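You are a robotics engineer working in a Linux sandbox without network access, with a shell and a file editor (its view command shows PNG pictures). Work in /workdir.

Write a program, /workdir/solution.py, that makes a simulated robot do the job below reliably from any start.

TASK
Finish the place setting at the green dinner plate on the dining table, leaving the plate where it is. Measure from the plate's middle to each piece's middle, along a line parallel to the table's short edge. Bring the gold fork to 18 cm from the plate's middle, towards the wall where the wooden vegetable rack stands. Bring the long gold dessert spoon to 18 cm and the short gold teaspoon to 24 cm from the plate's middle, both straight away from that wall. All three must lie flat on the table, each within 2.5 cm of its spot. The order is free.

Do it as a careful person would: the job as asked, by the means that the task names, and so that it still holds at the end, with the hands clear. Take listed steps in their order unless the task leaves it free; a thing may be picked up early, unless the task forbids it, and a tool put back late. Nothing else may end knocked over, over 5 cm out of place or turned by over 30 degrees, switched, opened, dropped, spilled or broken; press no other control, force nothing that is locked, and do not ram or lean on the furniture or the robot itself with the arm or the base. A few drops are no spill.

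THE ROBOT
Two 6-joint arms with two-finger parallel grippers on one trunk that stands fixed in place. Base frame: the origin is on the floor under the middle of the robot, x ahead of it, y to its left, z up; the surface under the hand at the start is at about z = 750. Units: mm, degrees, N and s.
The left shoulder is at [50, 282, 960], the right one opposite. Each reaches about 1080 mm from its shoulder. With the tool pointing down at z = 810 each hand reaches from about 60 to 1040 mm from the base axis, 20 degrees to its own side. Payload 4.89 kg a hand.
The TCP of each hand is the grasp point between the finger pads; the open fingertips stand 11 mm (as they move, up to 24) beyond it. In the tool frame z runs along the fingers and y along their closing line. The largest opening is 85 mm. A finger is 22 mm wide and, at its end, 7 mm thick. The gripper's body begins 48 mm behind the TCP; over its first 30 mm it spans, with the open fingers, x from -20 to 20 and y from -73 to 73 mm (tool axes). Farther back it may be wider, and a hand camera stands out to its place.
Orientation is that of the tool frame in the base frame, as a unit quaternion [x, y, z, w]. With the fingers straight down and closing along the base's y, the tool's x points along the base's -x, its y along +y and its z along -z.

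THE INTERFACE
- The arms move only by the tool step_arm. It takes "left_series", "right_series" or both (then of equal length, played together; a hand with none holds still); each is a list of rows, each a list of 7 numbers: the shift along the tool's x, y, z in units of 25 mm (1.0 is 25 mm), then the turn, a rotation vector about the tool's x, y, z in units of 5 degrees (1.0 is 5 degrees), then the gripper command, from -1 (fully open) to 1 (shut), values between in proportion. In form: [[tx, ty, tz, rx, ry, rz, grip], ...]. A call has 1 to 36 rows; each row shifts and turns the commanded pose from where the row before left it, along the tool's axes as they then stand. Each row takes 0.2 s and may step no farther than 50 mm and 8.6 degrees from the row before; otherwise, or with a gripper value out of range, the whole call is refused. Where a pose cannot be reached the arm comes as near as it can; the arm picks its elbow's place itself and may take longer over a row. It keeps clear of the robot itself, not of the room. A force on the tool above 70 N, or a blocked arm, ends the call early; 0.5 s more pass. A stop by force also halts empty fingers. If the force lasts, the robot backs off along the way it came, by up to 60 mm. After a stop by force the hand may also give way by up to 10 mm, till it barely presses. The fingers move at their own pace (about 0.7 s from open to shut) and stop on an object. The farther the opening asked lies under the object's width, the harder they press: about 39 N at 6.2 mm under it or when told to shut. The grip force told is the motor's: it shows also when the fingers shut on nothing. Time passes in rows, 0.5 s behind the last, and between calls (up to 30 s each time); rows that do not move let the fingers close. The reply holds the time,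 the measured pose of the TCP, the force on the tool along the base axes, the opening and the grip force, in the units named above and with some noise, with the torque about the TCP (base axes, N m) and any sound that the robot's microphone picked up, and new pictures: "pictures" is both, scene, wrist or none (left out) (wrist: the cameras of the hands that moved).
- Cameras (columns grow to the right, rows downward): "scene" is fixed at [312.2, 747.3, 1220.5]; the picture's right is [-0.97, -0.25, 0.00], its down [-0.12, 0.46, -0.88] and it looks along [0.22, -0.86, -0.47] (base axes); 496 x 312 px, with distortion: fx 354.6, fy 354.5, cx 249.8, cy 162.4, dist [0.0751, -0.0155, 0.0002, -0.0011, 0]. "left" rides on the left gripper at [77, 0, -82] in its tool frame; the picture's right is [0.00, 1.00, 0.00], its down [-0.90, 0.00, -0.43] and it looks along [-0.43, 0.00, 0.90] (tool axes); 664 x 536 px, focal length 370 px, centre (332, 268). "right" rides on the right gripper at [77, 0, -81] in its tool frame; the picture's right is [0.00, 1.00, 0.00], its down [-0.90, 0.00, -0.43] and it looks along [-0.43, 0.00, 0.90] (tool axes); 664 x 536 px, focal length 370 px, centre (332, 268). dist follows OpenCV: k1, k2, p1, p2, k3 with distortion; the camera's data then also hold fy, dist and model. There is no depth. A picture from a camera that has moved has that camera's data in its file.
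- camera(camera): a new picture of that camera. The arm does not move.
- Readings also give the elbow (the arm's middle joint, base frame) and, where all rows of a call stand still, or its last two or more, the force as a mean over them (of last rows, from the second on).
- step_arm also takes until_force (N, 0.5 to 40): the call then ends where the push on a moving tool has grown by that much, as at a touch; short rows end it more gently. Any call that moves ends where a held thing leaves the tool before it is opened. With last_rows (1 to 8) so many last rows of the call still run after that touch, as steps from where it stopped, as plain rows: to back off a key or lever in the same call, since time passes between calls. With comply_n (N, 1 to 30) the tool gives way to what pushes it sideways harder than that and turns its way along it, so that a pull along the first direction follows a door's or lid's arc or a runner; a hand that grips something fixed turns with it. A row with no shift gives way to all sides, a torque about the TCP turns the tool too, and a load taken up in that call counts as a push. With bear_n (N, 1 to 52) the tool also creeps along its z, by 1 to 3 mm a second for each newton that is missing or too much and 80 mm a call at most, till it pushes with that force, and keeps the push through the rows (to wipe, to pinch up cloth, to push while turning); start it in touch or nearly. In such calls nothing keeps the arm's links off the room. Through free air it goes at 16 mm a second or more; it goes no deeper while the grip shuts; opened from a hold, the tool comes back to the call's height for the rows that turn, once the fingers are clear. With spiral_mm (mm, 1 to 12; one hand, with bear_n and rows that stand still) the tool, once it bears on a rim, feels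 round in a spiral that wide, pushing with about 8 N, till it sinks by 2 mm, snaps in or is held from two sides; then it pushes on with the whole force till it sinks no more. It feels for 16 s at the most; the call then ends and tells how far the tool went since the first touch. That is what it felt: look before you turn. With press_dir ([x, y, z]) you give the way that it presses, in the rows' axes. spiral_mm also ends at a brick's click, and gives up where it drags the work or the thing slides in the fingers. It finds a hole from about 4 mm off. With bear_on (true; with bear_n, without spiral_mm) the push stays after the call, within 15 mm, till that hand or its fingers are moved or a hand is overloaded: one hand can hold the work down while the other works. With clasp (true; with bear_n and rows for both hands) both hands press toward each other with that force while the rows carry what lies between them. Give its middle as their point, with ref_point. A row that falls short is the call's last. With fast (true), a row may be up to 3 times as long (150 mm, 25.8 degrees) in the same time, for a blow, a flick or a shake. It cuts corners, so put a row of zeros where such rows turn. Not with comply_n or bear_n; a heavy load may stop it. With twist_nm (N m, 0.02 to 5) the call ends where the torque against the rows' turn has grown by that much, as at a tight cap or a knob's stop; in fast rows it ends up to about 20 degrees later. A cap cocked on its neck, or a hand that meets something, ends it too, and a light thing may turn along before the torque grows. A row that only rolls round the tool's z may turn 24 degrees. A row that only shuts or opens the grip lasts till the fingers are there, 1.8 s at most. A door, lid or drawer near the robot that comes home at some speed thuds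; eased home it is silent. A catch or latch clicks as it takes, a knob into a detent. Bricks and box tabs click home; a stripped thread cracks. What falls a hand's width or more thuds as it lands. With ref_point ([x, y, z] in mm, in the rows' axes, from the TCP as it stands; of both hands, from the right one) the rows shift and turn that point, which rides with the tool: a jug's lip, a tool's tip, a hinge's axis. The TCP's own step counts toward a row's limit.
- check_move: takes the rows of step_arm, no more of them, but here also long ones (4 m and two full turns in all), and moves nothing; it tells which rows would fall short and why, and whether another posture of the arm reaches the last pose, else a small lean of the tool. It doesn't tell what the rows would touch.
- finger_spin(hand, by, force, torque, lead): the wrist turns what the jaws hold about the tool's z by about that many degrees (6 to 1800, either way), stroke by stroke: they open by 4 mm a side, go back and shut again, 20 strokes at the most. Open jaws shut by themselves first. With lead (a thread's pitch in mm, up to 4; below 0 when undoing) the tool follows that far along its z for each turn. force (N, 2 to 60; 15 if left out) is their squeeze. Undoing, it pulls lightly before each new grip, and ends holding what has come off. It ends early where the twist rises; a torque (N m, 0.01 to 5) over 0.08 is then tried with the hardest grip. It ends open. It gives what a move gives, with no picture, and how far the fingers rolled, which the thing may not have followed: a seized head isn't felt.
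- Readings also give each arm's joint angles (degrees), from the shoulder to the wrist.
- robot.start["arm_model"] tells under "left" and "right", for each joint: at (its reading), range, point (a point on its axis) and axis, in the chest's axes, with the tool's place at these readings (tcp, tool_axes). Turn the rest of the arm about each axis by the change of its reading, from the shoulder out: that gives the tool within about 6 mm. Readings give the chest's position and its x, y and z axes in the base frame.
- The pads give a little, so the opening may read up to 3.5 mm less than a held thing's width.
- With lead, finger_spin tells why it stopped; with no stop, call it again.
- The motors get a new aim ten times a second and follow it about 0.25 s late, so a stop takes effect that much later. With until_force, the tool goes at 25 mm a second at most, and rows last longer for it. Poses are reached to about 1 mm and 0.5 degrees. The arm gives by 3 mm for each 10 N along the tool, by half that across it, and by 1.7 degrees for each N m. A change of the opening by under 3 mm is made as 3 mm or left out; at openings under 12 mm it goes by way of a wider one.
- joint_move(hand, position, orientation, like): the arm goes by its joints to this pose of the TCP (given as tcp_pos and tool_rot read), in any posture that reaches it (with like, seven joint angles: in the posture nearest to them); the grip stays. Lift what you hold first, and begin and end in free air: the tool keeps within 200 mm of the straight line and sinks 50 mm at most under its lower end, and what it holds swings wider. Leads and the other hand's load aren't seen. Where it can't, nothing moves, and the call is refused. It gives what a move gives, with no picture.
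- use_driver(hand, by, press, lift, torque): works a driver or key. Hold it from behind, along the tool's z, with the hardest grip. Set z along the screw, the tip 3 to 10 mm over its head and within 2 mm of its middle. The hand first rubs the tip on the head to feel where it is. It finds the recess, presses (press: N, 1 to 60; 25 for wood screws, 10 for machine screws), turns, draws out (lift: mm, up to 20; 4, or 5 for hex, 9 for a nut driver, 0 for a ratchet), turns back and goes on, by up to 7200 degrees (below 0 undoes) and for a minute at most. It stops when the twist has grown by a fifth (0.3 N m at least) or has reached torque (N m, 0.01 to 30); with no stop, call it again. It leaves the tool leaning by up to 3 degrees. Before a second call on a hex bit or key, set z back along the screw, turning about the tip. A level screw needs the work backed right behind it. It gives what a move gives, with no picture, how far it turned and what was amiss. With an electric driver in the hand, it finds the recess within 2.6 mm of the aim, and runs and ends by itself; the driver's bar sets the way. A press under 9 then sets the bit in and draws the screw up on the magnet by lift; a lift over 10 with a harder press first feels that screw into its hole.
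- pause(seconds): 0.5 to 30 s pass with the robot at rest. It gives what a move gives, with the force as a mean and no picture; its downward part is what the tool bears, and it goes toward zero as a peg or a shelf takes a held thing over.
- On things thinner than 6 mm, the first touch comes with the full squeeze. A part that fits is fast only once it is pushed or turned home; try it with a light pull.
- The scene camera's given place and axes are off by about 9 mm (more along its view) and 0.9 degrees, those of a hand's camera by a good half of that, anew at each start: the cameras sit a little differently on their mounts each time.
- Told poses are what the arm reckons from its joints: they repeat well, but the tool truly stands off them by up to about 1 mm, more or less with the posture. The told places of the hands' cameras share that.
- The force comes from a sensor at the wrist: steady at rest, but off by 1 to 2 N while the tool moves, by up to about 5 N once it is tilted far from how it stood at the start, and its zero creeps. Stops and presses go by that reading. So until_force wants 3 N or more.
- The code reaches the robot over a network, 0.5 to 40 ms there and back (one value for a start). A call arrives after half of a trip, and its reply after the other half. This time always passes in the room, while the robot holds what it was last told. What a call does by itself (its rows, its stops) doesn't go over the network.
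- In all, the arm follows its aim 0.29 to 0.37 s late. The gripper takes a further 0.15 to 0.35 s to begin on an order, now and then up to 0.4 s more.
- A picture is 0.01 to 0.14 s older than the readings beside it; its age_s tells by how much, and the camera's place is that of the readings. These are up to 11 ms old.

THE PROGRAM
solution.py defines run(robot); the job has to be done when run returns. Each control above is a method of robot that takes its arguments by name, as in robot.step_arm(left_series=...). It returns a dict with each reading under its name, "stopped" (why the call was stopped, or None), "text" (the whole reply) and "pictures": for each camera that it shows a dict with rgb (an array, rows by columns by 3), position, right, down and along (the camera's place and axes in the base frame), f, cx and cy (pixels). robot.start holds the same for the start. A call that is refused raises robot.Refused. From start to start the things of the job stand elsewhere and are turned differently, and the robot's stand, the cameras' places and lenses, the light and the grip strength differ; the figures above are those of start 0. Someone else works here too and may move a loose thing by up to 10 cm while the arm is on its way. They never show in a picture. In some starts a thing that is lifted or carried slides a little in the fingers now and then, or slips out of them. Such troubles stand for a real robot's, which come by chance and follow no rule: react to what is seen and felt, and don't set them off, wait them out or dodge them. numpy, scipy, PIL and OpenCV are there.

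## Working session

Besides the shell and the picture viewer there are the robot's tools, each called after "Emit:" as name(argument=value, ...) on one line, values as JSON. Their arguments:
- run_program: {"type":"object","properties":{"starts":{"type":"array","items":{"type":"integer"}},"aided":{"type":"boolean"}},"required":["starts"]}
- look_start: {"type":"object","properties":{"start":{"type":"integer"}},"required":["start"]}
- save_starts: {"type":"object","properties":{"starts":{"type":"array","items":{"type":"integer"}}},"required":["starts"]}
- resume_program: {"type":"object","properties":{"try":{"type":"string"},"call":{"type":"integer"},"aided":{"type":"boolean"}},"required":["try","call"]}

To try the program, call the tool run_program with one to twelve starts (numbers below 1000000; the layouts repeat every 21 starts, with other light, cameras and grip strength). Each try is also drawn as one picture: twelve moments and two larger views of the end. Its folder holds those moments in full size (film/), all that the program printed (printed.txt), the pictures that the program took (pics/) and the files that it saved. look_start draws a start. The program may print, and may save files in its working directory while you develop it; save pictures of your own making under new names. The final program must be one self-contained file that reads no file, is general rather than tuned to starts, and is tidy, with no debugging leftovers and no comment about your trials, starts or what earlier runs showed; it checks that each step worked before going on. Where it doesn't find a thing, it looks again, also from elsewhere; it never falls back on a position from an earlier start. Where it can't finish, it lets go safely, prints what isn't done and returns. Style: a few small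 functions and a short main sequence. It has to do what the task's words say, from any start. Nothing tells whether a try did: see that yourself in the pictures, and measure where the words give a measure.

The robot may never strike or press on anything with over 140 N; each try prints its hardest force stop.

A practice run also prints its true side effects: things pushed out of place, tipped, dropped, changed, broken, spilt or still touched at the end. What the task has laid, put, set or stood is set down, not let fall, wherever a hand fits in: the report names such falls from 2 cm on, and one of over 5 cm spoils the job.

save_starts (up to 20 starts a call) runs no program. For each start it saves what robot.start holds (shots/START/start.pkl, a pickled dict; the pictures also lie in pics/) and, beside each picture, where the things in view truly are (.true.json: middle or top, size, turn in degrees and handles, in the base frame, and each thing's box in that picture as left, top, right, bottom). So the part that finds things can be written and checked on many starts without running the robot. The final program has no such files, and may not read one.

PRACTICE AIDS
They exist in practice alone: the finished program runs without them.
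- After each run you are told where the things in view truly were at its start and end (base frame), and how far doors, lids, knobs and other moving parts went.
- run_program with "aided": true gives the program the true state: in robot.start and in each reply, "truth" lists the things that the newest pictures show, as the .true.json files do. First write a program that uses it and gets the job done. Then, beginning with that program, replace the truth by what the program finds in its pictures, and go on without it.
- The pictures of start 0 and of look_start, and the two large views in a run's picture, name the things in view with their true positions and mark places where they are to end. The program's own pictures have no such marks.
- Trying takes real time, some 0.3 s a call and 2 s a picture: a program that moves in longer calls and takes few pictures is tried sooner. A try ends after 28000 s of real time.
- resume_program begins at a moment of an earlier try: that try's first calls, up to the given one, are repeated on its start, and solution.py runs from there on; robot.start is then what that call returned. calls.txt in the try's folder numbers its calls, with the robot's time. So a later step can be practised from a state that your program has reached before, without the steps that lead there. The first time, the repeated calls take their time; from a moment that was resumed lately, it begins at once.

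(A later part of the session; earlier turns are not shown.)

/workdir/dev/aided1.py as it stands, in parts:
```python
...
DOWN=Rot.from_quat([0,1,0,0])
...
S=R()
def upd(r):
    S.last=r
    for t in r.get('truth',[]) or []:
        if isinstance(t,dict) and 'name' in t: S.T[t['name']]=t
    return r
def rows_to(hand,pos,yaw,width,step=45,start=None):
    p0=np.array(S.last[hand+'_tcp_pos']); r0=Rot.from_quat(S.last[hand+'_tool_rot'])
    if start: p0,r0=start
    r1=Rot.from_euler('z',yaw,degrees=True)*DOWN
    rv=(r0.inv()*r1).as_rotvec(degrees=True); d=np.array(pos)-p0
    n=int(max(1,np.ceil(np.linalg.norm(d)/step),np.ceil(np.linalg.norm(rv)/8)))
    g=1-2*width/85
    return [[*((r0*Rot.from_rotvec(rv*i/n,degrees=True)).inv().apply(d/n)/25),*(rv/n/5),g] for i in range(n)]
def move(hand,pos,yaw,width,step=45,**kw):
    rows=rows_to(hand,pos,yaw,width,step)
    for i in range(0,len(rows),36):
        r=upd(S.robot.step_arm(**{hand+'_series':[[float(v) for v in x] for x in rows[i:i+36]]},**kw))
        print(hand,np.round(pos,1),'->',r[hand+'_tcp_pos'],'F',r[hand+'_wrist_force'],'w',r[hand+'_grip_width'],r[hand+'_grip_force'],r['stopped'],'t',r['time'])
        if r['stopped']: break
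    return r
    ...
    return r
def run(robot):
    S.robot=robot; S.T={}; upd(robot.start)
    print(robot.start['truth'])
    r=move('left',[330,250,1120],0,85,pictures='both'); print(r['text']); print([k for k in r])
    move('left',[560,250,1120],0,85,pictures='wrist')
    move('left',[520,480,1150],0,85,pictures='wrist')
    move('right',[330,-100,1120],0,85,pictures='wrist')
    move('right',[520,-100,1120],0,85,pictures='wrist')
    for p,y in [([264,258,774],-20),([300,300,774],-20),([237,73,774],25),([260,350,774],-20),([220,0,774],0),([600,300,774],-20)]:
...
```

Emit:
run_program(starts=[1,4,8,9,12,14,18,23,26,27,28,31], aided=true)

```text
start 1: the program ran to its end; ended at 38 s after 17 calls; force stops 0; side effects: none; picture: runs/004_start1/film.png
truly, at the start (base frame, mm): fork middle [560.0, 230.0, 752.0], turned 105.0 degrees; dessert spoon middle [314.0, 229.0, 753.0], turned -110.0 degrees; teaspoon middle [281.0, 76.0, 753.0], turned 115.0 degrees; dinner plate middle [500.0, -113.0, 762.0], turned 90.0 degrees; orange middle [918.0, -1.0, 799.0], turned 130.0 degrees; apple middle [981.0, -56.0, 798.0], turned 90.0 degrees; mixing bowl middle [950.0, -30.0, 791.0], turned 90.0 degrees
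truly, at the end (base frame, mm): fork middle [560.0, 230.0, 752.0], turned 105.0 degrees; dessert spoon middle [314.0, 229.0, 753.0], turned -110.0 degrees; teaspoon middle [281.0, 76.0, 753.0], turned 115.0 degrees; dinner plate middle [500.0, -113.0, 762.0], turned 90.0 degrees
left [ 520  480 1150] -> [520.1, 479.8, 1150.3] F [-0.2, -0.3, 0.1] w 85.2 0.0 None t 2.5
right [ 330   40 1180] -> [329.7, 40.8, 1179.7] F [-0.2, -0.3, -0.2] w 85.2 0.1 None t 5.8
right [ 440. -143. 1120.] -> [440.1, -144.5, 1120.7] F [-0.1, -0.2, -0.8] w 85.2 0.1 None t 7.5
right [ 281.   76. 1000.] -> [281.2, 76.4, 997.8] F [-0.2, 0.0, -0.5] w 85.2 0.1 None t 9.6
right [281.  76. 920.] -> [281.7, 75.5, 920.2] F [-0.3, 0.4, -0.4] w 85.2 0.1 None t 10.6
right [281.  76. 815.] -> [280.2, 76.4, 814.6] F [-0.2, -0.1, -0.2] w 35.6 0.0 None t 12.6
right [ 281.   76. 1000.] -> [281.3, 75.3, 1000.3] F [-0.1, 0.1, -0.7] w 84.8 0.1 None t 14.3
right [ 314.  229. 1000.] -> [313.5, 229.3, 999.3] F [-0.5, 0.6, -0.4] w 84.8 0.0 None t 16.2
right [314. 229. 920.] -> [313.9, 228.7, 920.7] F [-0.1, 0.0, 0.0] w 84.8 0.0 None t 17.3
right [314. 229. 815.] -> [314.2, 229.5, 814.4] F [0.0, 0.3, -0.1] w 35.6 0.1 None t 19.2
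right [ 314.  229. 1000.] -> [314.1, 229.7, 1000.1] F [-0.1, -0.1, -0.5] w 84.8 0.1 None t 20.9
right [ 520 -480 1150] -> [521.4, -479.7, 1149.7] F [-0.2, 0.8, -0.2] w 84.8 0.1 None t 25.0
left [ 440. -143. 1120.] -> [438.8, -142.2, 1119.8] F [0.0, -0.1, -0.2] w 85.2 0.0 None t 29.4
left [ 560.  230. 1000.] -> [561.8, 228.4, 999.4] F [-0.1, -0.1, 0.3] w 85.2 0.1 None t 33.0
left [560. 230. 920.] -> [559.2, 229.7, 920.4] F [0.3, -0.1, 0.2] w 85.2 0.1 None t 34.1
left [560. 230. 815.] -> [559.8, 229.9, 815.4] F [0.0, -0.2, 0.5] w 36.0 0.1 None t 36.1
left [ 560.  230. 1000.] -> [560.1, 230.7, 999.6] F [-0.4, -0.3, 0.1] w 84.8 0.1 None t 37.8

start 4: the program ran to its end; ended at 35 s after 17 calls; force stops 0; side effects: none; picture: runs/004_start4/film.png
truly, at the start (base frame, mm): fork middle [510.0, 230.0, 752.0], turned 105.0 degrees; dessert spoon middle [265.0, 178.0, 753.0], turned -110.0 degrees; teaspoon middle [237.0, 73.0, 753.0], turned 115.0 degrees; dinner plate middle [539.0, -122.0, 762.0], turned 90.0 degrees; pot of basil middle [900.0, 230.0, 875.0], turned 110.0 degrees; orange middle [868.0, -1.0, 799.0], turned 130.0 degrees
truly, at the end (base frame, mm): fork middle [510.0, 230.0, 752.0], turned 105.0 degrees; dessert spoon middle [265.0, 178.0, 753.0], turned -110.0 degrees; teaspoon middle [237.0, 73.0, 753.0], turned 115.0 degrees; dinner plate middle [539.0, -122.0, 762.0], turned 90.0 degrees; pot of basil middle [900.0, 230.0, 875.0], turned 110.0 degrees
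left [ 520  480 1150] -> [519.9, 480.1, 1149.6] F [1.0, -0.3, -0.1] w 85.3 0.0 None t 2.5
right [ 330   40 1180] -> [328.7, 40.1, 1179.6] F [-0.3, -0.4, 0.4] w 85.3 0.1 None t 5.4
right [ 479. -152. 1120.] -> [478.8, -152.6, 1119.0] F [-0.5, 0.1, 0.3] w 85.3 0.0 None t 7.2
right [ 237.   73. 1000.] -> [236.9, 73.2, 999.2] F [0.2, -0.7, 0.5] w 85.3 0.0 None t 9.4
right [237.  73. 920.] -> [237.0, 73.3, 920.4] F [-0.1, -0.3, 1.0] w 85.3 0.2 None t 10.4
right [237.  73. 815.] -> [237.2, 72.3, 815.6] F [-0.4, -0.2, 0.9] w 36.4 0.1 None t 12.3
right [ 237.   73. 1000.] -> [236.1, 73.8, 999.8] F [-0.5, -0.1, -0.1] w 84.8 0.0 None t 13.9
right [ 265.  178. 1000.] -> [266.3, 177.6, 999.8] F [-0.7, -0.6, 0.6] w 84.8 0.1 None t 15.7
right [265. 178. 920.] -> [264.6, 178.1, 920.0] F [-0.1, -0.5, 0.6] w 84.8 0.1 None t 16.7
right [265. 178. 815.] -> [264.8, 177.8, 814.6] F [0.2, -0.6, 0.8] w 36.4 0.1 None t 18.5
right [ 265.  178. 1000.] -> [264.4, 178.5, 1000.5] F [-0.3, -0.4, 0.0] w 85.3 0.1 None t 20.1
right [ 520 -480 1150] -> [521.9, -478.9, 1151.5] F [-0.6, -0.4, 0.4] w 85.3 0.0 None t 24.1
left [ 479. -152. 1120.] -> [478.5, -152.3, 1118.7] F [0.6, 0.1, 0.4] w 85.3 0.1 None t 27.8
left [ 510.  230. 1000.] -> [510.5, 231.0, 999.5] F [0.2, -0.3, 0.4] w 85.3 0.1 None t 30.3
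left [510. 230. 920.] -> [510.0, 229.6, 920.0] F [0.5, -0.3, 0.4] w 85.3 0.1 None t 31.3
left [510. 230. 815.] -> [509.3, 230.2, 814.9] F [0.4, 0.3, 0.0] w 36.4 0.0 None t 33.1
left [ 510.  230. 1000.] -> [509.8, 229.1, 1000.3] F [1.0, 0.2, 0.1] w 85.3 0.0 None t 34.7

start 8: the program ran to its end; ended at 36 s after 17 calls; force stops 0; side effects: none; picture: runs/004_start8/film.png
truly, at the start (base frame, mm): fork middle [510.0, 280.0, 752.0], turned 105.0 degrees; dessert spoon middle [267.0, 197.0, 753.0], turned -110.0 degrees; teaspoon middle [264.0, -116.0, 753.0], turned 115.0 degrees; pot of basil middle [900.0, 280.0, 875.0], turned 110.0 degrees; dinner plate middle [555.0, -36.0, 762.0], turned 90.0 degrees; orange middle [868.0, 49.0, 799.0], turned 130.0 degrees; mixing bowl middle [900.0, 20.0, 791.0], turned 90.0 degrees; apple middle [931.0, -7.0, 798.0], turned 90.0 degrees
truly, at the end (base frame, mm): fork middle [510.0, 280.0, 752.0], turned 105.0 degrees; dessert spoon middle [267.0, 197.0, 753.0], turned -110.0 degrees; teaspoon middle [264.0, -116.0, 753.0], turned 115.0 degrees; dinner plate middle [555.0, -36.0, 762.0], turned 90.0 degrees; pot of basil middle [900.0, 280.0, 875.0], turned 110.0 degrees
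left [ 520  480 1150] -> [519.0, 480.4, 1150.0] F [-0.1, 0.0, -0.5] w 85.3 0.0 None t 2.3
right [ 330   40 1180] -> [329.0, 40.1, 1179.4] F [0.3, 0.2, -0.2] w 85.3 0.2 None t 4.8
right [ 495.  -66. 1120.] -> [495.8, -66.1, 1119.4] F [0.1, 0.6, 0.0] w 85.3 0.1 None t 6.5
right [ 264. -116. 1000.] -> [263.7, -115.9, 1000.1] F [0.1, 0.3, -0.3] w 85.3 0.2 None t 8.4
right [ 264. -116.  920.] -> [264.5, -116.6, 920.3] F [-0.2, 0.4, 0.3] w 85.3 0.1 None t 9.4
right [ 264. -116.  815.] -> [263.5, -115.7, 814.9] F [-0.1, -0.2, -0.2] w 36.5 0.1 None t 11.4
right [ 264. -116. 1000.] -> [264.2, -116.3, 1000.3] F [0.4, 0.0, -0.7] w 85.3 0.2 None t 13.2
right [ 267.  197. 1000.] -> [265.3, 196.2, 998.7] F [0.4, -0.1, -0.4] w 85.3 0.0 None t 15.3
right [267. 197. 920.] -> [267.3, 198.0, 920.0] F [0.1, 0.4, -0.3] w 85.3 0.0 None t 16.3
right [267. 197. 815.] -> [267.6, 197.7, 815.2] F [0.0, 0.0, 0.0] w 35.9 0.1 None t 18.3
right [ 267.  197. 1000.] -> [266.4, 196.4, 1000.1] F [0.0, 0.3, -0.5] w 85.3 0.0 None t 19.9
right [ 520 -480 1150] -> [522.2, -479.3, 1151.9] F [0.4, 0.4, -0.1] w 85.3 0.1 None t 24.0
left [ 495.  -66. 1120.] -> [495.1, -64.9, 1120.4] F [0.0, 0.1, 0.1] w 85.3 0.1 None t 28.2
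left [ 510.  280. 1000.] -> [510.0, 280.0, 999.6] F [-0.4, -0.1, 0.3] w 85.3 0.1 None t 30.7
left [510. 280. 920.] -> [510.1, 280.2, 920.6] F [0.2, 0.2, 0.2] w 85.3 0.0 None t 32.6
left [510. 280. 815.] -> [510.2, 279.8, 814.8] F [-0.1, 0.2, 0.1] w 36.5 0.1 None t 34.6
left [ 510.  280. 1000.] -> [509.7, 279.6, 999.9] F [0.0, -0.1, -0.1] w 85.3 0.2 None t 36.3

start 9: the program ran to its end; ended at 34 s after 17 calls; force stops 0; side effects: none; picture: runs/004_start9/film.png
truly, at the start (base frame, mm): fork middle [510.0, 330.0, 752.0], turned 105.0 degrees; dessert spoon middle [262.0, 279.0, 753.0], turned -110.0 degrees; teaspoon middle [243.0, 154.0, 753.0], turned 115.0 degrees; dinner plate middle [602.0, 40.0, 762.0], turned 90.0 degrees; pot of basil middle [900.0, 330.0, 875.0], turned 110.0 degrees; orange middle [868.0, 99.0, 799.0], turned 130.0 degrees
truly, at the end (base frame, mm): fork middle [510.0, 330.0, 752.0], turned 105.0 degrees; dessert spoon middle [262.0, 279.0, 753.0], turned -110.0 degrees; teaspoon middle [243.0, 154.0, 753.0], turned 115.0 degrees; dinner plate middle [602.0, 40.0, 762.0], turned 90.0 degrees; pot of basil middle [900.0, 330.0, 875.0], turned 110.0 degrees
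left [ 520  480 1150] -> [519.4, 480.2, 1150.4] F [0.0, 0.8, 0.6] w 85.1 0.1 None t 1.8
right [ 330   40 1180] -> [329.5, 40.0, 1179.9] F [0.0, -0.8, -0.5] w 85.1 0.0 None t 4.1
right [ 542.   10. 1120.] -> [542.3, 9.8, 1119.4] F [0.0, 0.4, -0.5] w 85.1 0.1 None t 5.8
right [ 243.  154. 1000.] -> [242.4, 154.5, 999.5] F [0.2, 0.3, 0.7] w 85.1 0.0 None t 8.1
right [243. 154. 920.] -> [243.3, 154.1, 920.3] F [0.6, 0.7, -0.2] w 85.1 0.1 None t 9.2
right [243. 154. 815.] -> [242.8, 153.5, 814.8] F [0.2, 1.0, 0.0] w 36.5 0.1 None t 11.2
right [ 243.  154. 1000.] -> [242.4, 153.8, 999.5] F [0.3, -0.3, 0.3] w 85.1 0.1 None t 13.0
right [ 262.  279. 1000.] -> [261.9, 279.5, 999.8] F [-0.8, -0.2, 0.3] w 85.1 0.1 None t 14.9
right [262. 279. 920.] -> [262.3, 279.4, 974.2] F [-0.3, 1.0, 0.1] w 85.1 0.1 None t 15.8
right [262. 279. 815.] -> [262.3, 279.4, 974.1] F [-0.3, 0.9, 0.1] w 36.5 0.0 None t 17.4
right [ 262.  279. 1000.] -> [262.2, 279.1, 1000.2] F [-0.7, -0.5, -0.3] w 85.1 0.0 None t 19.1
right [ 520 -480 1150] -> [519.9, -480.5, 1145.9] F [-0.8, 0.4, 0.0] w 85.1 0.0 None t 23.6
left [ 542.   10. 1120.] -> [541.6, 9.8, 1120.7] F [0.4, 0.8, -0.3] w 85.1 0.1 None t 26.5
left [ 510.  330. 1000.] -> [510.2, 330.1, 998.1] F [-0.2, 0.5, 0.6] w 85.1 0.0 None t 28.8
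left [510. 330. 920.] -> [509.9, 330.0, 921.0] F [0.4, 1.1, 0.9] w 85.1 0.2 None t 30.0
left [510. 330. 815.] -> [509.8, 330.9, 814.2] F [0.1, 0.0, 0.3] w 35.8 0.0 None t 32.0
left [ 510.  330. 1000.] -> [510.6, 330.1, 1000.2] F [0.3, 0.6, -0.2] w 85.1 0.0 None t 33.7

start 12: the program ran to its end; ended at 37 s after 17 calls; force stops 0; side effects: none; picture: runs/004_start12/film.png
truly, at the start (base frame, mm): fork middle [560.0, 230.0, 752.0], turned 105.0 degrees; dining table top [950.0, -80.0, 750.0], turned 90.0 degrees; dessert spoon middle [310.0, 228.0, 753.0], turned -110.0 degrees; teaspoon middle [292.0, -74.0, 753.0], turned 115.0 degrees; dinner plate middle [577.0, -110.0, 762.0], turned 90.0 degrees; pot of basil middle [950.0, 230.0, 875.0], turned 110.0 degrees; orange middle [918.0, -1.0, 799.0], turned 130.0 degrees
truly, at the end (base frame, mm): fork middle [560.0, 230.0, 752.0], turned 105.0 degrees; dining table top [950.0, -80.0, 750.0], turned 90.0 degrees; dessert spoon middle [310.0, 228.0, 753.0], turned -110.0 degrees; teaspoon middle [292.0, -74.0, 753.0], turned 115.0 degrees; dinner plate middle [577.0, -110.0, 762.0], turned 90.0 degrees; pot of basil middle [950.0, 230.0, 875.0], turned 110.0 degrees
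left [ 520  480 1150] -> [519.0, 479.8, 1150.2] F [-1.4, 0.6, -0.1] w 85.2 0.0 None t 2.3
right [ 330   40 1180] -> [329.3, 39.6, 1179.4] F [0.1, -0.2, -0.1] w 85.2 0.1 None t 4.9
right [ 517. -140. 1120.] -> [517.1, -140.0, 1119.7] F [-0.1, -0.4, 0.4] w 85.2 0.1 None t 6.7
right [ 292.  -74. 1000.] -> [291.2, -74.2, 999.6] F [0.5, -0.2, -0.3] w 85.2 0.1 None t 8.6
right [292. -74. 920.] -> [293.0, -73.9, 920.2] F [0.3, -0.4, 0.1] w 85.2 0.0 None t 9.6
right [292. -74. 815.] -> [291.8, -73.6, 814.9] F [0.2, -0.6, 0.4] w 36.4 0.1 None t 11.4
right [ 292.  -74. 1000.] -> [292.6, -74.9, 999.3] F [0.1, 0.0, 0.1] w 85.2 0.1 None t 13.1
right [ 310.  228. 1000.] -> [312.2, 227.4, 1000.7] F [0.4, -0.4, -0.6] w 85.2 0.0 None t 16.0
right [310. 228. 920.] -> [309.1, 229.0, 919.3] F [0.3, -0.4, 0.3] w 85.2 0.2 None t 17.0
right [310. 228. 815.] -> [309.5, 227.7, 814.8] F [0.3, 0.0, 0.5] w 35.5 0.0 None t 19.7
right [ 310.  228. 1000.] -> [311.4, 228.3, 1000.3] F [-0.1, -0.1, 0.1] w 85.2 0.2 None t 21.3
right [ 520 -480 1150] -> [517.7, -480.3, 1151.5] F [0.5, 0.0, 0.2] w 85.2 0.0 None t 25.3
left [ 517. -140. 1120.] -> [517.4, -138.9, 1120.5] F [-0.4, 0.5, 0.5] w 85.2 0.0 None t 29.6
left [ 560.  230. 1000.] -> [559.9, 229.0, 999.4] F [-0.4, 0.7, 0.3] w 85.2 0.1 None t 32.9
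left [560. 230. 920.] -> [559.5, 230.3, 920.2] F [-0.4, 0.5, 0.7] w 85.2 0.0 None t 33.9
left [560. 230. 815.] -> [559.9, 229.4, 814.5] F [-0.7, 0.1, 0.5] w 36.4 0.0 None t 35.8
left [ 560.  230. 1000.] -> [560.0, 230.3, 1000.0] F [-0.7, 0.4, 0.6] w 85.2 0.1 None t 37.4

start 14: the program ran to its end; ended at 36 s after 17 calls; force stops 0; side effects: none; picture: runs/004_start14/film.png
truly, at the start (base frame, mm): fork middle [810.0, 280.0, 752.0], turned 105.0 degrees; dining table top [1200.0, -30.0, 750.0], turned 90.0 degrees; dessert spoon middle [559.0, 252.0, 753.0], turned -110.0 degrees; teaspoon middle [555.0, -37.0, 753.0], turned 115.0 degrees; dinner plate middle [784.0, -77.0, 762.0], turned 90.0 degrees
truly, at the end (base frame, mm): fork middle [810.0, 280.0, 752.0], turned 105.0 degrees; dessert spoon middle [559.0, 252.0, 753.0], turned -110.0 degrees; teaspoon middle [555.0, -37.0, 753.0], turned 115.0 degrees; dinner plate middle [784.0, -77.0, 762.0], turned 90.0 degrees; pot of basil middle [1200.0, 280.0, 875.0], turned 110.0 degrees
left [ 520  480 1150] -> [519.9, 480.0, 1150.5] F [0.3, -0.4, 0.0] w 85.2 0.1 None t 2.2
right [ 330   40 1180] -> [329.8, 40.5, 1180.6] F [0.9, -0.3, 0.3] w 85.2 0.1 None t 5.4
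right [ 724. -107. 1120.] -> [724.3, -107.1, 1117.6] F [0.5, 0.2, -0.3] w 85.2 0.0 None t 8.2
right [ 555.  -37. 1000.] -> [554.8, -37.2, 999.5] F [0.9, 0.2, 0.2] w 85.2 0.1 None t 9.8
right [555. -37. 920.] -> [555.4, -35.9, 920.4] F [-0.3, 0.5, 0.1] w 85.2 0.1 None t 10.8
right [555. -37. 815.] -> [554.3, -36.6, 815.6] F [0.3, 0.0, 0.0] w 36.0 0.0 None t 12.6
right [ 555.  -37. 1000.] -> [555.4, -37.5, 1000.2] F [0.1, 0.3, -1.0] w 85.2 0.1 None t 14.2
right [ 559.  252. 1000.] -> [557.8, 252.1, 999.8] F [0.2, 0.3, -0.8] w 85.2 0.0 None t 16.2
right [559. 252. 920.] -> [559.4, 252.7, 921.3] F [0.0, 0.5, 1.0] w 85.2 0.0 None t 17.2
right [559. 252. 815.] -> [559.2, 252.1, 813.9] F [0.7, 0.2, 0.6] w 36.0 0.1 None t 19.0
right [ 559.  252. 1000.] -> [557.8, 252.0, 999.8] F [0.4, 0.1, -0.6] w 85.2 0.1 None t 20.7
right [ 520 -480 1150] -> [517.5, -478.0, 1153.0] F [0.1, -0.5, 0.3] w 85.2 0.0 None t 25.5
left [ 724. -107. 1120.] -> [712.2, -81.6, 1119.4] F [0.2, 0.4, -0.3] w 85.2 0.0 None t 29.4
left [ 810.  280. 1000.] -> [812.1, 279.4, 999.4] F [0.0, -0.2, 0.1] w 85.2 0.2 None t 31.9
left [810. 280. 920.] -> [810.5, 280.7, 919.9] F [-0.2, -0.3, -0.1] w 85.2 0.1 None t 32.9
left [810. 280. 815.] -> [809.3, 279.4, 815.3] F [0.6, -0.5, -0.3] w 36.4 0.1 None t 34.7
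left [ 810.  280. 1000.] -> [809.3, 280.9, 999.6] F [0.0, 0.0, -0.8] w 85.2 0.1 None t 36.3

start 18: the program ran to its end; ended at 36 s after 17 calls; force stops 0; side effects: none; picture: runs/004_start18/film.png
truly, at the start (base frame, mm): fork middle [510.0, 330.0, 752.0], turned 105.0 degrees; dessert spoon middle [300.0, 300.0, 753.0], turned -110.0 degrees; teaspoon middle [297.0, 49.0, 753.0], turned 115.0 degrees; dinner plate middle [509.0, -15.0, 762.0], turned 90.0 degrees; pot of basil middle [900.0, 330.0, 875.0], turned 110.0 degrees; orange middle [868.0, 99.0, 799.0], turned 130.0 degrees; mixing bowl middle [900.0, 70.0, 791.0], turned 90.0 degrees; apple middle [931.0, 43.0, 798.0], turned 90.0 degrees
truly, at the end (base frame, mm): fork middle [510.0, 330.0, 752.0], turned 105.0 degrees; dessert spoon middle [300.0, 300.0, 753.0], turned -110.0 degrees; teaspoon middle [297.0, 49.0, 753.0], turned 115.0 degrees; dinner plate middle [509.0, -15.0, 762.0], turned 90.0 degrees; pot of basil middle [900.0, 330.0, 875.0], turned 110.0 degrees
left [ 520  480 1150] -> [519.5, 480.6, 1149.4] F [0.7, -0.3, -0.5] w 85.2 0.2 None t 1.6
right [ 330   40 1180] -> [329.1, 39.6, 1180.4] F [0.8, 0.1, 0.3] w 85.2 0.0 None t 3.9
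right [ 449.  -45. 1120.] -> [449.6, -44.7, 1119.1] F [0.2, 0.0, 1.1] w 85.2 0.0 None t 5.5
right [ 297.   49. 1000.] -> [296.4, 49.5, 999.7] F [-0.5, -0.4, 0.1] w 85.2 0.1 None t 7.2
right [297.  49. 920.] -> [297.0, 48.8, 920.2] F [-0.6, -0.8, 0.5] w 85.2 0.1 None t 8.3
right [297.  49. 815.] -> [296.4, 49.2, 815.0] F [-0.7, -0.5, 0.8] w 36.0 0.0 None t 10.1
right [ 297.   49. 1000.] -> [298.0, 48.6, 1000.8] F [-0.5, 0.4, -0.1] w 85.2 0.1 None t 11.7
right [ 300.  300. 1000.] -> [298.6, 300.1, 998.7] F [-0.6, -0.8, 0.3] w 85.2 0.0 None t 13.6
right [300. 300. 920.] -> [300.3, 300.2, 920.2] F [-0.3, -0.8, 0.2] w 85.2 0.1 None t 14.6
right [300. 300. 815.] -> [300.2, 299.8, 814.7] F [-0.4, -0.5, 0.7] w 35.6 0.1 None t 16.4
right [ 300.  300. 1000.] -> [300.3, 300.3, 1000.1] F [-1.0, -0.3, 0.2] w 85.2 0.1 None t 18.0
right [ 520 -480 1150] -> [519.7, -478.2, 1151.1] F [0.0, -0.1, 0.6] w 85.2 0.0 None t 23.3
left [ 449.  -45. 1120.] -> [449.5, -44.7, 1119.9] F [0.4, 0.0, -0.2] w 85.2 0.0 None t 27.1
left [ 510.  330. 1000.] -> [509.1, 328.8, 1000.8] F [0.0, -0.5, -0.4] w 85.2 0.0 None t 30.4
left [510. 330. 920.] -> [510.2, 329.6, 920.0] F [0.1, 0.1, 0.6] w 85.2 0.0 None t 31.4
left [510. 330. 815.] -> [510.6, 330.5, 815.1] F [-0.1, -0.2, 0.1] w 35.6 0.1 None t 33.3
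left [ 510.  330. 1000.] -> [510.9, 330.6, 1000.0] F [0.0, 0.0, -0.1] w 85.2 0.0 None t 35.7

start 23: the program ran to its end; ended at 36 s after 17 calls; force stops 0; side effects: none; picture: runs/004_start23/film.png
truly, at the start (base frame, mm): fork middle [560.0, 230.0, 752.0], turned 105.0 degrees; dessert spoon middle [313.0, 268.0, 753.0], turned -110.0 degrees; teaspoon middle [293.0, -124.0, 753.0], turned 115.0 degrees; dinner plate middle [532.0, -48.0, 762.0], turned 90.0 degrees
truly, at the end (base frame, mm): fork middle [560.0, 230.0, 752.0], turned 105.0 degrees; dessert spoon middle [313.0, 268.0, 753.0], turned -110.0 degrees; teaspoon middle [293.0, -124.0, 753.0], turned 115.0 degrees; dinner plate middle [532.0, -48.0, 762.0], turned 90.0 degrees
left [ 520  480 1150] -> [519.5, 480.1, 1150.1] F [0.1, -0.2, -0.1] w 85.2 0.0 None t 2.0
right [ 330   40 1180] -> [329.7, 40.2, 1179.6] F [0.3, -0.8, -0.5] w 85.2 0.0 None t 4.6
right [ 472.  -78. 1120.] -> [472.5, -78.6, 1118.9] F [-0.6, 0.2, 0.0] w 85.2 0.0 None t 6.2
right [ 293. -124. 1000.] -> [293.0, -123.4, 999.5] F [0.2, -0.7, 0.2] w 85.2 0.0 None t 7.9
right [ 293. -124.  920.] -> [292.4, -123.5, 921.0] F [0.0, -0.2, 1.2] w 85.2 0.0 None t 8.9
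right [ 293. -124.  815.] -> [293.1, -124.6, 814.5] F [0.1, -1.0, 0.1] w 36.0 0.1 None t 10.7
right [ 293. -124. 1000.] -> [292.9, -124.4, 1000.4] F [-0.5, -1.0, -0.2] w 85.2 0.1 None t 12.3
right [ 313.  268. 1000.] -> [311.3, 268.6, 999.1] F [0.5, -0.9, 0.4] w 85.2 0.1 None t 14.7
right [313. 268. 920.] -> [313.2, 268.8, 920.2] F [0.0, -0.5, -0.2] w 85.2 0.0 None t 15.7
right [313. 268. 815.] -> [312.9, 267.2, 814.3] F [-0.1, -0.9, 0.3] w 36.0 0.0 None t 17.5
right [ 313.  268. 1000.] -> [314.1, 267.9, 1000.4] F [1.1, -0.4, -0.4] w 85.2 0.1 None t 19.1
right [ 520 -480 1150] -> [522.7, -478.4, 1152.9] F [0.7, -0.8, 0.2] w 85.2 0.0 None t 23.3
left [ 472.  -78. 1120.] -> [471.8, -76.9, 1120.5] F [-0.1, 0.6, -0.2] w 85.2 0.0 None t 27.3
left [ 560.  230. 1000.] -> [559.6, 228.9, 999.7] F [-0.2, 0.5, 0.0] w 85.2 0.1 None t 30.4
left [560. 230. 920.] -> [560.5, 230.5, 919.8] F [-0.1, 0.7, 0.3] w 85.2 0.0 None t 32.2
left [560. 230. 815.] -> [560.2, 229.9, 815.1] F [-0.2, 0.0, 0.2] w 36.3 0.0 None t 34.0
left [ 560.  230. 1000.] -> [558.4, 230.4, 1000.4] F [0.1, 0.1, 0.0] w 85.2 0.1 None t 35.6

start 26: the program ran to its end; ended at 33 s after 17 calls; force stops 0; side effects: none; picture: runs/004_start26/film.png
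truly, at the start (base frame, mm): fork middle [510.0, 280.0, 752.0], turned 105.0 degrees; dessert spoon middle [263.0, 258.0, 753.0], turned -110.0 degrees; teaspoon middle [282.0, 149.0, 753.0], turned 115.0 degrees; dinner plate middle [515.0, -14.0, 762.0], turned 90.0 degrees; pot of basil middle [900.0, 280.0, 875.0], turned 110.0 degrees; orange middle [868.0, 49.0, 799.0], turned 130.0 degrees; mixing bowl middle [900.0, 20.0, 791.0], turned 90.0 degrees; apple middle [931.0, -6.0, 798.0], turned 90.0 degrees
truly, at the end (base frame, mm): fork middle [510.0, 280.0, 752.0], turned 105.0 degrees; dessert spoon middle [263.0, 258.0, 753.0], turned -110.0 degrees; teaspoon middle [282.0, 149.0, 753.0], turned 115.0 degrees; dinner plate middle [515.0, -14.0, 762.0], turned 90.0 degrees
left [ 520  480 1150] -> [520.3, 479.4, 1149.8] F [0.2, 0.0, -0.7] w 85.1 0.0 None t 1.9
right [ 330   40 1180] -> [329.8, 40.4, 1179.8] F [0.5, -0.4, 0.4] w 85.1 0.1 None t 4.5
right [ 455.  -44. 1120.] -> [454.8, -44.1, 1119.6] F [0.2, 0.1, -0.2] w 85.1 0.1 None t 6.0
right [ 282.  149. 1000.] -> [282.4, 149.4, 1000.2] F [-0.1, -1.0, 0.6] w 85.1 0.0 None t 8.2
right [282. 149. 920.] -> [282.7, 149.7, 919.5] F [0.5, -0.2, 0.7] w 85.1 0.1 None t 9.3
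right [282. 149. 815.] -> [281.5, 149.2, 815.3] F [0.4, -0.8, 1.1] w 36.3 0.1 None t 11.2
right [ 282.  149. 1000.] -> [282.1, 148.4, 1000.7] F [-0.5, -0.7, 0.0] w 85.1 0.0 None t 12.8
right [ 263.  258. 1000.] -> [262.8, 258.3, 998.2] F [-0.2, -0.8, 0.3] w 85.1 0.1 None t 14.7
right [263. 258. 920.] -> [263.1, 258.3, 973.3] F [0.1, -0.4, 0.4] w 85.1 0.1 None t 15.5
right [263. 258. 815.] -> [263.1, 258.2, 973.4] F [0.2, -0.3, 0.4] w 36.0 0.1 None t 17.1
right [ 263.  258. 1000.] -> [263.1, 258.2, 1000.4] F [0.2, -0.9, 0.3] w 85.1 0.1 None t 18.6
right [ 520 -480 1150] -> [518.8, -481.1, 1149.3] F [1.5, -0.7, 0.1] w 85.1 0.1 None t 22.8
left [ 455.  -44. 1120.] -> [453.5, -43.3, 1120.4] F [0.5, 0.8, -0.1] w 85.1 0.1 None t 26.0
left [ 510.  280. 1000.] -> [511.0, 279.5, 998.4] F [-0.1, -0.1, 0.3] w 85.1 0.1 None t 28.3
left [510. 280. 920.] -> [510.9, 279.9, 920.6] F [0.0, -0.3, 0.5] w 85.1 0.2 None t 29.3
left [510. 280. 815.] -> [510.3, 280.2, 815.2] F [0.1, 0.0, 0.1] w 36.3 0.1 None t 31.2
left [ 510.  280. 1000.] -> [509.6, 279.5, 1000.2] F [-0.1, -0.1, -0.3] w 85.1 0.0 None t 32.9

start 27: the program ran to its end; ended at 34 s after 17 calls; force stops 0; side effects: none; picture: runs/004_start27/film.png
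truly, at the start (base frame, mm): fork middle [510.0, 330.0, 752.0], turned 105.0 degrees; dining table top [900.0, 20.0, 750.0], turned 90.0 degrees; dessert spoon middle [299.0, 300.0, 753.0], turned -110.0 degrees; teaspoon middle [262.0, 189.0, 753.0], turned 115.0 degrees; dinner plate middle [620.0, 47.0, 762.0], turned 90.0 degrees; pot of basil middle [900.0, 330.0, 875.0], turned 110.0 degrees; orange middle [868.0, 99.0, 799.0], turned 130.0 degrees; apple middle [931.0, 44.0, 798.0], turned 90.0 degrees; mixing bowl middle [900.0, 70.0, 791.0], turned 90.0 degrees
truly, at the end (base frame, mm): fork middle [510.0, 330.0, 752.0], turned 105.0 degrees; dining table top [900.0, 20.0, 750.0], turned 90.0 degrees; dessert spoon middle [299.0, 300.0, 753.0], turned -110.0 degrees; teaspoon middle [262.0, 189.0, 753.0], turned 115.0 degrees; dinner plate middle [620.0, 47.0, 762.0], turned 90.0 degrees; pot of basil middle [900.0, 330.0, 875.0], turned 110.0 degrees
left [ 520  480 1150] -> [519.5, 479.6, 1149.7] F [-0.2, -0.5, 0.5] w 85.1 0.1 None t 1.7
right [ 330   40 1180] -> [329.2, 40.3, 1180.4] F [0.7, 0.5, -0.4] w 85.1 0.0 None t 4.4
right [ 560.   17. 1120.] -> [561.0, 16.1, 1118.7] F [1.2, 0.9, -0.5] w 85.1 0.2 None t 6.4
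right [ 262.  189. 1000.] -> [260.3, 187.5, 999.6] F [0.6, 0.1, 0.6] w 85.1 0.1 None t 8.9
right [262. 189. 920.] -> [261.7, 189.4, 919.6] F [0.4, 0.8, 0.1] w 85.1 0.0 None t 9.9
right [262. 189. 815.] -> [262.9, 188.6, 815.3] F [0.8, 1.1, 0.0] w 36.0 0.0 None t 11.8
right [ 262.  189. 1000.] -> [262.0, 188.0, 999.7] F [0.4, 0.6, -0.9] w 85.1 0.0 None t 13.5
right [ 299.  300. 1000.] -> [298.9, 300.3, 999.9] F [0.4, 0.2, -0.3] w 85.1 0.0 None t 15.4
right [299. 300. 920.] -> [298.2, 300.4, 920.0] F [0.4, 0.8, 0.4] w 85.1 0.0 None t 16.4
right [299. 300. 815.] -> [299.4, 300.5, 814.7] F [-0.1, 0.9, -0.2] w 35.6 0.1 None t 18.3
right [ 299.  300. 1000.] -> [299.1, 300.4, 1000.1] F [0.0, 1.2, -0.1] w 84.8 0.1 None t 20.0
right [ 520 -480 1150] -> [522.5, -479.3, 1150.2] F [-0.3, 0.8, 0.0] w 84.8 0.1 None t 24.5
left [ 560.   17. 1120.] -> [560.6, 16.6, 1120.5] F [0.1, 0.4, 0.2] w 85.1 0.0 None t 27.5
left [ 510.  330. 1000.] -> [509.6, 331.1, 998.6] F [-0.2, -0.4, 0.5] w 85.1 0.0 None t 29.8
left [510. 330. 920.] -> [510.3, 329.7, 920.9] F [0.4, 0.1, 0.5] w 85.1 0.1 None t 30.8
left [510. 330. 815.] -> [510.4, 330.2, 814.8] F [0.0, -0.4, 0.1] w 36.0 0.1 None t 32.7
left [ 510.  330. 1000.] -> [509.7, 329.7, 1000.2] F [0.1, -0.3, 0.3] w 85.1 0.1 None t 34.4

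start 28: the program ran to its end; ended at 35 s after 17 calls; force stops 0; side effects: none; picture: runs/004_start28/film.png
truly, at the start (base frame, mm): fork middle [510.0, 330.0, 752.0], turned 105.0 degrees; dessert spoon middle [267.0, 186.0, 753.0], turned -110.0 degrees; teaspoon middle [264.0, 74.0, 753.0], turned 115.0 degrees; pot of basil middle [900.0, 330.0, 875.0], turned 110.0 degrees; dinner plate middle [612.0, -1.0, 762.0], turned 90.0 degrees; orange middle [868.0, 99.0, 799.0], turned 130.0 degrees; apple middle [931.0, 43.0, 798.0], turned 90.0 degrees; mixing bowl middle [900.0, 70.0, 791.0], turned 90.0 degrees
truly, at the end (base frame, mm): fork middle [510.0, 330.0, 752.0], turned 105.0 degrees; dessert spoon middle [267.0, 186.0, 753.0], turned -110.0 degrees; teaspoon middle [264.0, 74.0, 753.0], turned 115.0 degrees; dinner plate middle [612.0, -1.0, 762.0], turned 90.0 degrees
left [ 520  480 1150] -> [519.2, 480.1, 1150.1] F [0.2, -0.2, 0.0] w 85.1 0.1 None t 1.9
right [ 330   40 1180] -> [330.3, 39.7, 1179.6] F [-0.2, -0.4, 0.8] w 85.1 0.1 None t 4.6
right [ 552.  -31. 1120.] -> [552.2, -31.2, 1119.6] F [-0.5, 0.2, 0.3] w 85.1 0.1 None t 6.5
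right [ 264.   74. 1000.] -> [263.2, 74.2, 999.2] F [-0.4, -0.2, 0.2] w 85.1 0.0 None t 8.8
right [264.  74. 920.] -> [264.7, 73.5, 920.4] F [0.0, -0.1, 0.8] w 85.1 0.1 None t 9.8
right [264.  74. 815.] -> [264.2, 74.7, 815.0] F [-0.1, 0.0, 0.2] w 35.9 0.1 None t 11.2
right [ 264.   74. 1000.] -> [263.4, 73.7, 1000.5] F [0.0, -0.4, 0.2] w 84.7 0.1 None t 13.5
right [ 267.  186. 1000.] -> [266.6, 186.7, 1000.2] F [-0.3, -0.6, 0.1] w 84.7 0.1 None t 15.4
right [267. 186. 920.] -> [266.7, 185.8, 919.5] F [0.2, -0.5, -0.1] w 84.7 0.1 None t 16.4
right [267. 186. 815.] -> [267.4, 185.8, 816.0] F [-0.6, -0.2, 1.1] w 36.3 0.1 None t 18.4
right [ 267.  186. 1000.] -> [266.6, 185.8, 999.7] F [0.0, 0.3, -0.6] w 85.1 0.0 None t 20.7
right [ 520 -480 1150] -> [520.2, -480.2, 1151.4] F [0.0, 0.2, 0.5] w 85.1 0.1 None t 24.8
left [ 552.  -31. 1120.] -> [551.8, -31.5, 1119.9] F [0.0, 0.4, -0.1] w 85.1 0.0 None t 28.0
left [ 510.  330. 1000.] -> [509.7, 330.2, 999.7] F [-0.2, 0.0, 0.0] w 85.1 0.1 None t 30.5
left [510. 330. 920.] -> [510.7, 330.5, 920.4] F [0.3, -0.2, 0.4] w 85.1 0.0 None t 31.6
left [510. 330. 815.] -> [509.6, 329.7, 814.7] F [0.3, 0.4, 0.3] w 35.9 0.0 None t 33.6
left [ 510.  330. 1000.] -> [509.6, 330.1, 1000.0] F [0.1, 0.2, 0.1] w 85.1 0.1 None t 35.2

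start 31: the program ran to its end; ended at 39 s after 17 calls; force stops 0; side effects: none; picture: runs/004_start31/film.png
truly, at the start (base frame, mm): fork middle [560.0, 280.0, 752.0], turned 105.0 degrees; dessert spoon middle [306.0, 300.0, 753.0], turned -110.0 degrees; teaspoon middle [319.0, -28.0, 753.0], turned 115.0 degrees; dinner plate middle [555.0, -9.0, 762.0], turned 90.0 degrees; orange middle [918.0, 49.0, 799.0], turned 130.0 degrees; apple middle [981.0, -7.0, 798.0], turned 90.0 degrees; mixing bowl middle [950.0, 20.0, 791.0], turned 90.0 degrees
truly, at the end (base frame, mm): fork middle [560.0, 280.0, 752.0], turned 105.0 degrees; dessert spoon middle [306.0, 300.0, 753.0], turned -110.0 degrees; teaspoon middle [319.0, -28.0, 753.0], turned 115.0 degrees; dinner plate middle [555.0, -9.0, 762.0], turned 90.0 degrees
left [ 520  480 1150] -> [519.7, 479.8, 1149.4] F [0.0, -0.3, -0.2] w 85.3 0.0 None t 2.0
right [ 330   40 1180] -> [329.6, 40.4, 1180.7] F [0.8, -0.4, -0.5] w 85.3 0.1 None t 5.1
right [ 495.  -39. 1120.] -> [495.3, -38.9, 1119.2] F [0.3, -0.2, -0.2] w 85.3 0.0 None t 6.8
right [ 319.  -28. 1000.] -> [318.6, -27.7, 999.9] F [0.6, -0.5, -0.3] w 85.3 0.1 None t 8.7
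right [319. -28. 920.] -> [319.0, -28.3, 920.0] F [-0.3, -0.3, -0.2] w 85.3 0.1 None t 9.8
right [319. -28. 815.] -> [318.3, -27.3, 815.5] F [0.2, -0.3, 0.2] w 36.4 0.0 None t 11.9
right [ 319.  -28. 1000.] -> [319.4, -28.3, 999.5] F [0.1, -0.1, -0.3] w 85.3 0.0 None t 14.3
right [ 306.  300. 1000.] -> [307.1, 300.4, 1001.9] F [-0.3, -0.2, -0.3] w 85.3 0.0 None t 17.6
right [306. 300. 920.] -> [305.4, 299.3, 919.1] F [0.3, -0.2, 0.0] w 85.3 0.0 None t 18.9
right [306. 300. 815.] -> [305.7, 300.6, 815.6] F [-0.2, -0.9, 0.3] w 36.0 0.1 None t 21.9
right [ 306.  300. 1000.] -> [305.7, 300.9, 999.7] F [0.0, -0.6, -0.7] w 85.3 0.0 None t 23.6
right [ 520 -480 1150] -> [520.5, -480.4, 1147.2] F [0.2, -0.2, -0.2] w 85.3 0.0 None t 28.2
left [ 495.  -39. 1120.] -> [494.9, -39.0, 1119.2] F [0.0, -0.5, 0.2] w 85.3 0.0 None t 31.4
left [ 560.  280. 1000.] -> [560.4, 280.2, 1000.2] F [-0.4, -0.1, -0.7] w 85.3 0.1 None t 33.8
left [560. 280. 920.] -> [560.1, 280.3, 920.3] F [-0.1, -0.4, -0.8] w 85.3 0.0 None t 34.9
left [560. 280. 815.] -> [559.8, 279.5, 814.9] F [0.0, -0.6, -0.8] w 36.7 0.0 None t 37.0
left [ 560.  280. 1000.] -> [559.8, 280.3, 1000.2] F [-0.1, -0.1, -0.7] w 85.3 0.1 None t 38.7
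```

```bash
cd /workdir; cp solution.py dev/collect1.py; python3 - <<'EOF'
s=open('dev/aided1.py').read()
s=s[:s.index('def run(robot)')].replace("        print(hand,np.round","        0 and print(hand,np.round")+'''
def chk(hand,p,yaw):
    r1=Rot.from_euler('z',yaw,degrees=True)*DOWN
    rows=rows_to(hand,[*p,1000],yaw,30,step=70)+rows_to(hand,[*p,774],yaw,30,start=(np.array([*p,1000.]),r1))
    return S.robot.check_move(**{hand+'_series':[[float(v) for v in x] for x in rows]})
def run(robot):
    S.robot=robot; S.T={}; upd(robot.start)
    f=open('log.txt','w')
    for park in [[520,480,1150],[560,330,1300],[430,330,1350],[350,300,1400],[100,750,1450]][:4]:
        move('right',[520,-200,1100],0,85)
        r=move('left',park,0,85)
        print('park',park,r['left_tcp_pos'],r['left_joint angles'],r['left_elbow'],file=f)
        for y in [380,340,300,260,220]:
            print(y,' '.join('%d:%s'%(x,'ok' if 'every row is in reach' in chk('right',[x,y],-20)['text'] else '--') for x in [225,260,300,400]),file=f)
        print(chk('right',[262,279],-20)['text'],file=f)
    move('left',[520,400,1100],0,85)
    move('right',[520,-480,1150],0,85)
    print('left',file=f)
    for y in [400,340,279,200,100,0,-100,-200]:
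        print(y,' '.join('%d:%s'%(x,'ok' if 'every row is in reach' in chk('left',[x,y],-20)['text'] else '--') for x in [225,260,300,400]),file=f)
    c=chk('left',[800,-300],0); print({k:v for k,v in c.items() if k not in('truth','pictures')},file=f)
    c=chk('left',[500,0],0); print({k:v for k,v in c.items() if k not in('truth','pictures')},file=f)
    f.close()
'''
open('solution.py','w').write(s)
EOF
python3 -c "
import cv2,numpy as np,pickle,glob
L=[]
for d in sorted(glob.glob('runs/004_*')):
    D=pickle.load(open(d+'/data.pkl','rb'))
    L.append(cv2.putText(cv2.resize(D[0]['pic']['rgb'][...,::-1],(415,335),interpolation=cv2.INTER_AREA),d[9:],(5,20),0,.6,(255,255,255),2))
cv2.imwrite('/tmp/m.png',np.vstack([np.hstack(L[r*4:r*4+4]) for r in range(3)]))
"
```

```text
(no output)
```

Emit:
run_program(starts=[9])

```text
start 9: the program ran to its end; ended at 18 s after 128 calls; force stops 0; side effects: none; picture: runs/005_start9/film.png
truly, at the start (base frame, mm): fork middle [510.0, 330.0, 752.0], turned 105.0 degrees; dessert spoon middle [262.0, 279.0, 753.0], turned -110.0 degrees; teaspoon middle [243.0, 154.0, 753.0], turned 115.0 degrees; dinner plate middle [602.0, 40.0, 762.0], turned 90.0 degrees; pot of basil middle [900.0, 330.0, 875.0], turned 110.0 degrees; orange middle [868.0, 99.0, 799.0], turned 130.0 degrees
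truly, at the end (base frame, mm): fork middle [510.0, 330.0, 752.0], turned 105.0 degrees; dessert spoon middle [262.0, 279.0, 753.0], turned -110.0 degrees; teaspoon middle [243.0, 154.0, 753.0], turned 115.0 degrees
```

```bash
cd /workdir; cat runs/005*/log.txt
```

```text
park [520, 480, 1150] [520.2, 480.4, 1149.8] [-24.2, -6.5, 0.0, 95.2, 88.9, 89.9, -24.3] [19.1, 394.0, 1382.0]
380 225:-- 260:-- 300:ok 400:ok
340 225:-- 260:-- 300:ok 400:ok
300 225:-- 260:-- 300:ok 400:ok
260 225:-- 260:-- 300:ok 400:ok
220 225:-- 260:-- 300:ok 400:ok
right hand would fall short: row 9, 10, 11, 12, 13, 14 (row 9: the arm would meet the other arm; short by 12.0 mm and 0.0 degrees; another posture of the arm reaches the last pose)
park [560, 330, 1300] [559.8, 330.0, 1300.4] [-5.0, 4.2, 0.0, 61.9, 66.2, 90.2, -5.1] [91.8, 416.1, 1384.0]
380 225:-- 260:ok 300:ok 400:ok
340 225:-- 260:ok 300:ok 400:ok
300 225:-- 260:ok 300:ok 400:ok
260 225:-- 260:ok 300:ok 400:ok
220 225:-- 260:ok 300:ok 400:ok
every row is in reach
park [430, 330, 1350] [431.0, 329.6, 1349.8] [-6.9, -9.8, 0.0, 66.9, 57.2, 90.0, -6.9] [-10.8, 404.0, 1378.8]
380 225:-- 260:ok 300:ok 400:ok
340 225:-- 260:ok 300:ok 400:ok
300 225:-- 260:ok 300:ok 400:ok
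260 225:-- 260:ok 300:ok 400:ok
220 225:-- 260:ok 300:ok 400:ok
every row is in reach
park [350, 300, 1400] [349.4, 299.9, 1399.7] [-2.8, -13.9, 0.0, 60.5, 46.7, 90.0, -2.8] [-41.0, 408.1, 1372.9]
380 225:-- 260:ok 300:ok 400:ok
340 225:-- 260:ok 300:ok 400:ok
300 225:-- 260:ok 300:ok 400:ok
260 225:-- 260:ok 300:ok 400:ok
220 225:-- 260:ok 300:ok 400:ok
every row is in reach
left
400 225:-- 260:-- 300:-- 400:ok
340 225:-- 260:-- 300:-- 400:ok
279 225:-- 260:-- 300:ok 400:ok
200 225:ok 260:ok 300:ok 400:ok
100 225:ok 260:ok 300:ok 400:ok
0 225:ok 260:ok 300:ok 400:ok
-100 225:ok 260:ok 300:ok 400:ok
-200 225:-- 260:ok 300:ok 400:ok
{'stopped': None, 'text': 'left hand would fall short: row 9, 10, 11, 12, 13, 14, 15, 16, 17 (row 9: joint 3 at its end (1 is at the shoulder); short by 46.0 mm and 0.0 degrees; no clear posture reaches the last pose from here)', 'left hand would fall short': 'row 9, 10, 11, 12, 13, 14, 15, 16, 17 (row 9: joint 3 at its end (1 is at the shoulder); short by 46.0 mm and 0.0 degrees; no clear posture reaches the last pose from here)'}
{'stopped': None, 'text': 'every row is in reach', 'every row is in reach': ''}
```

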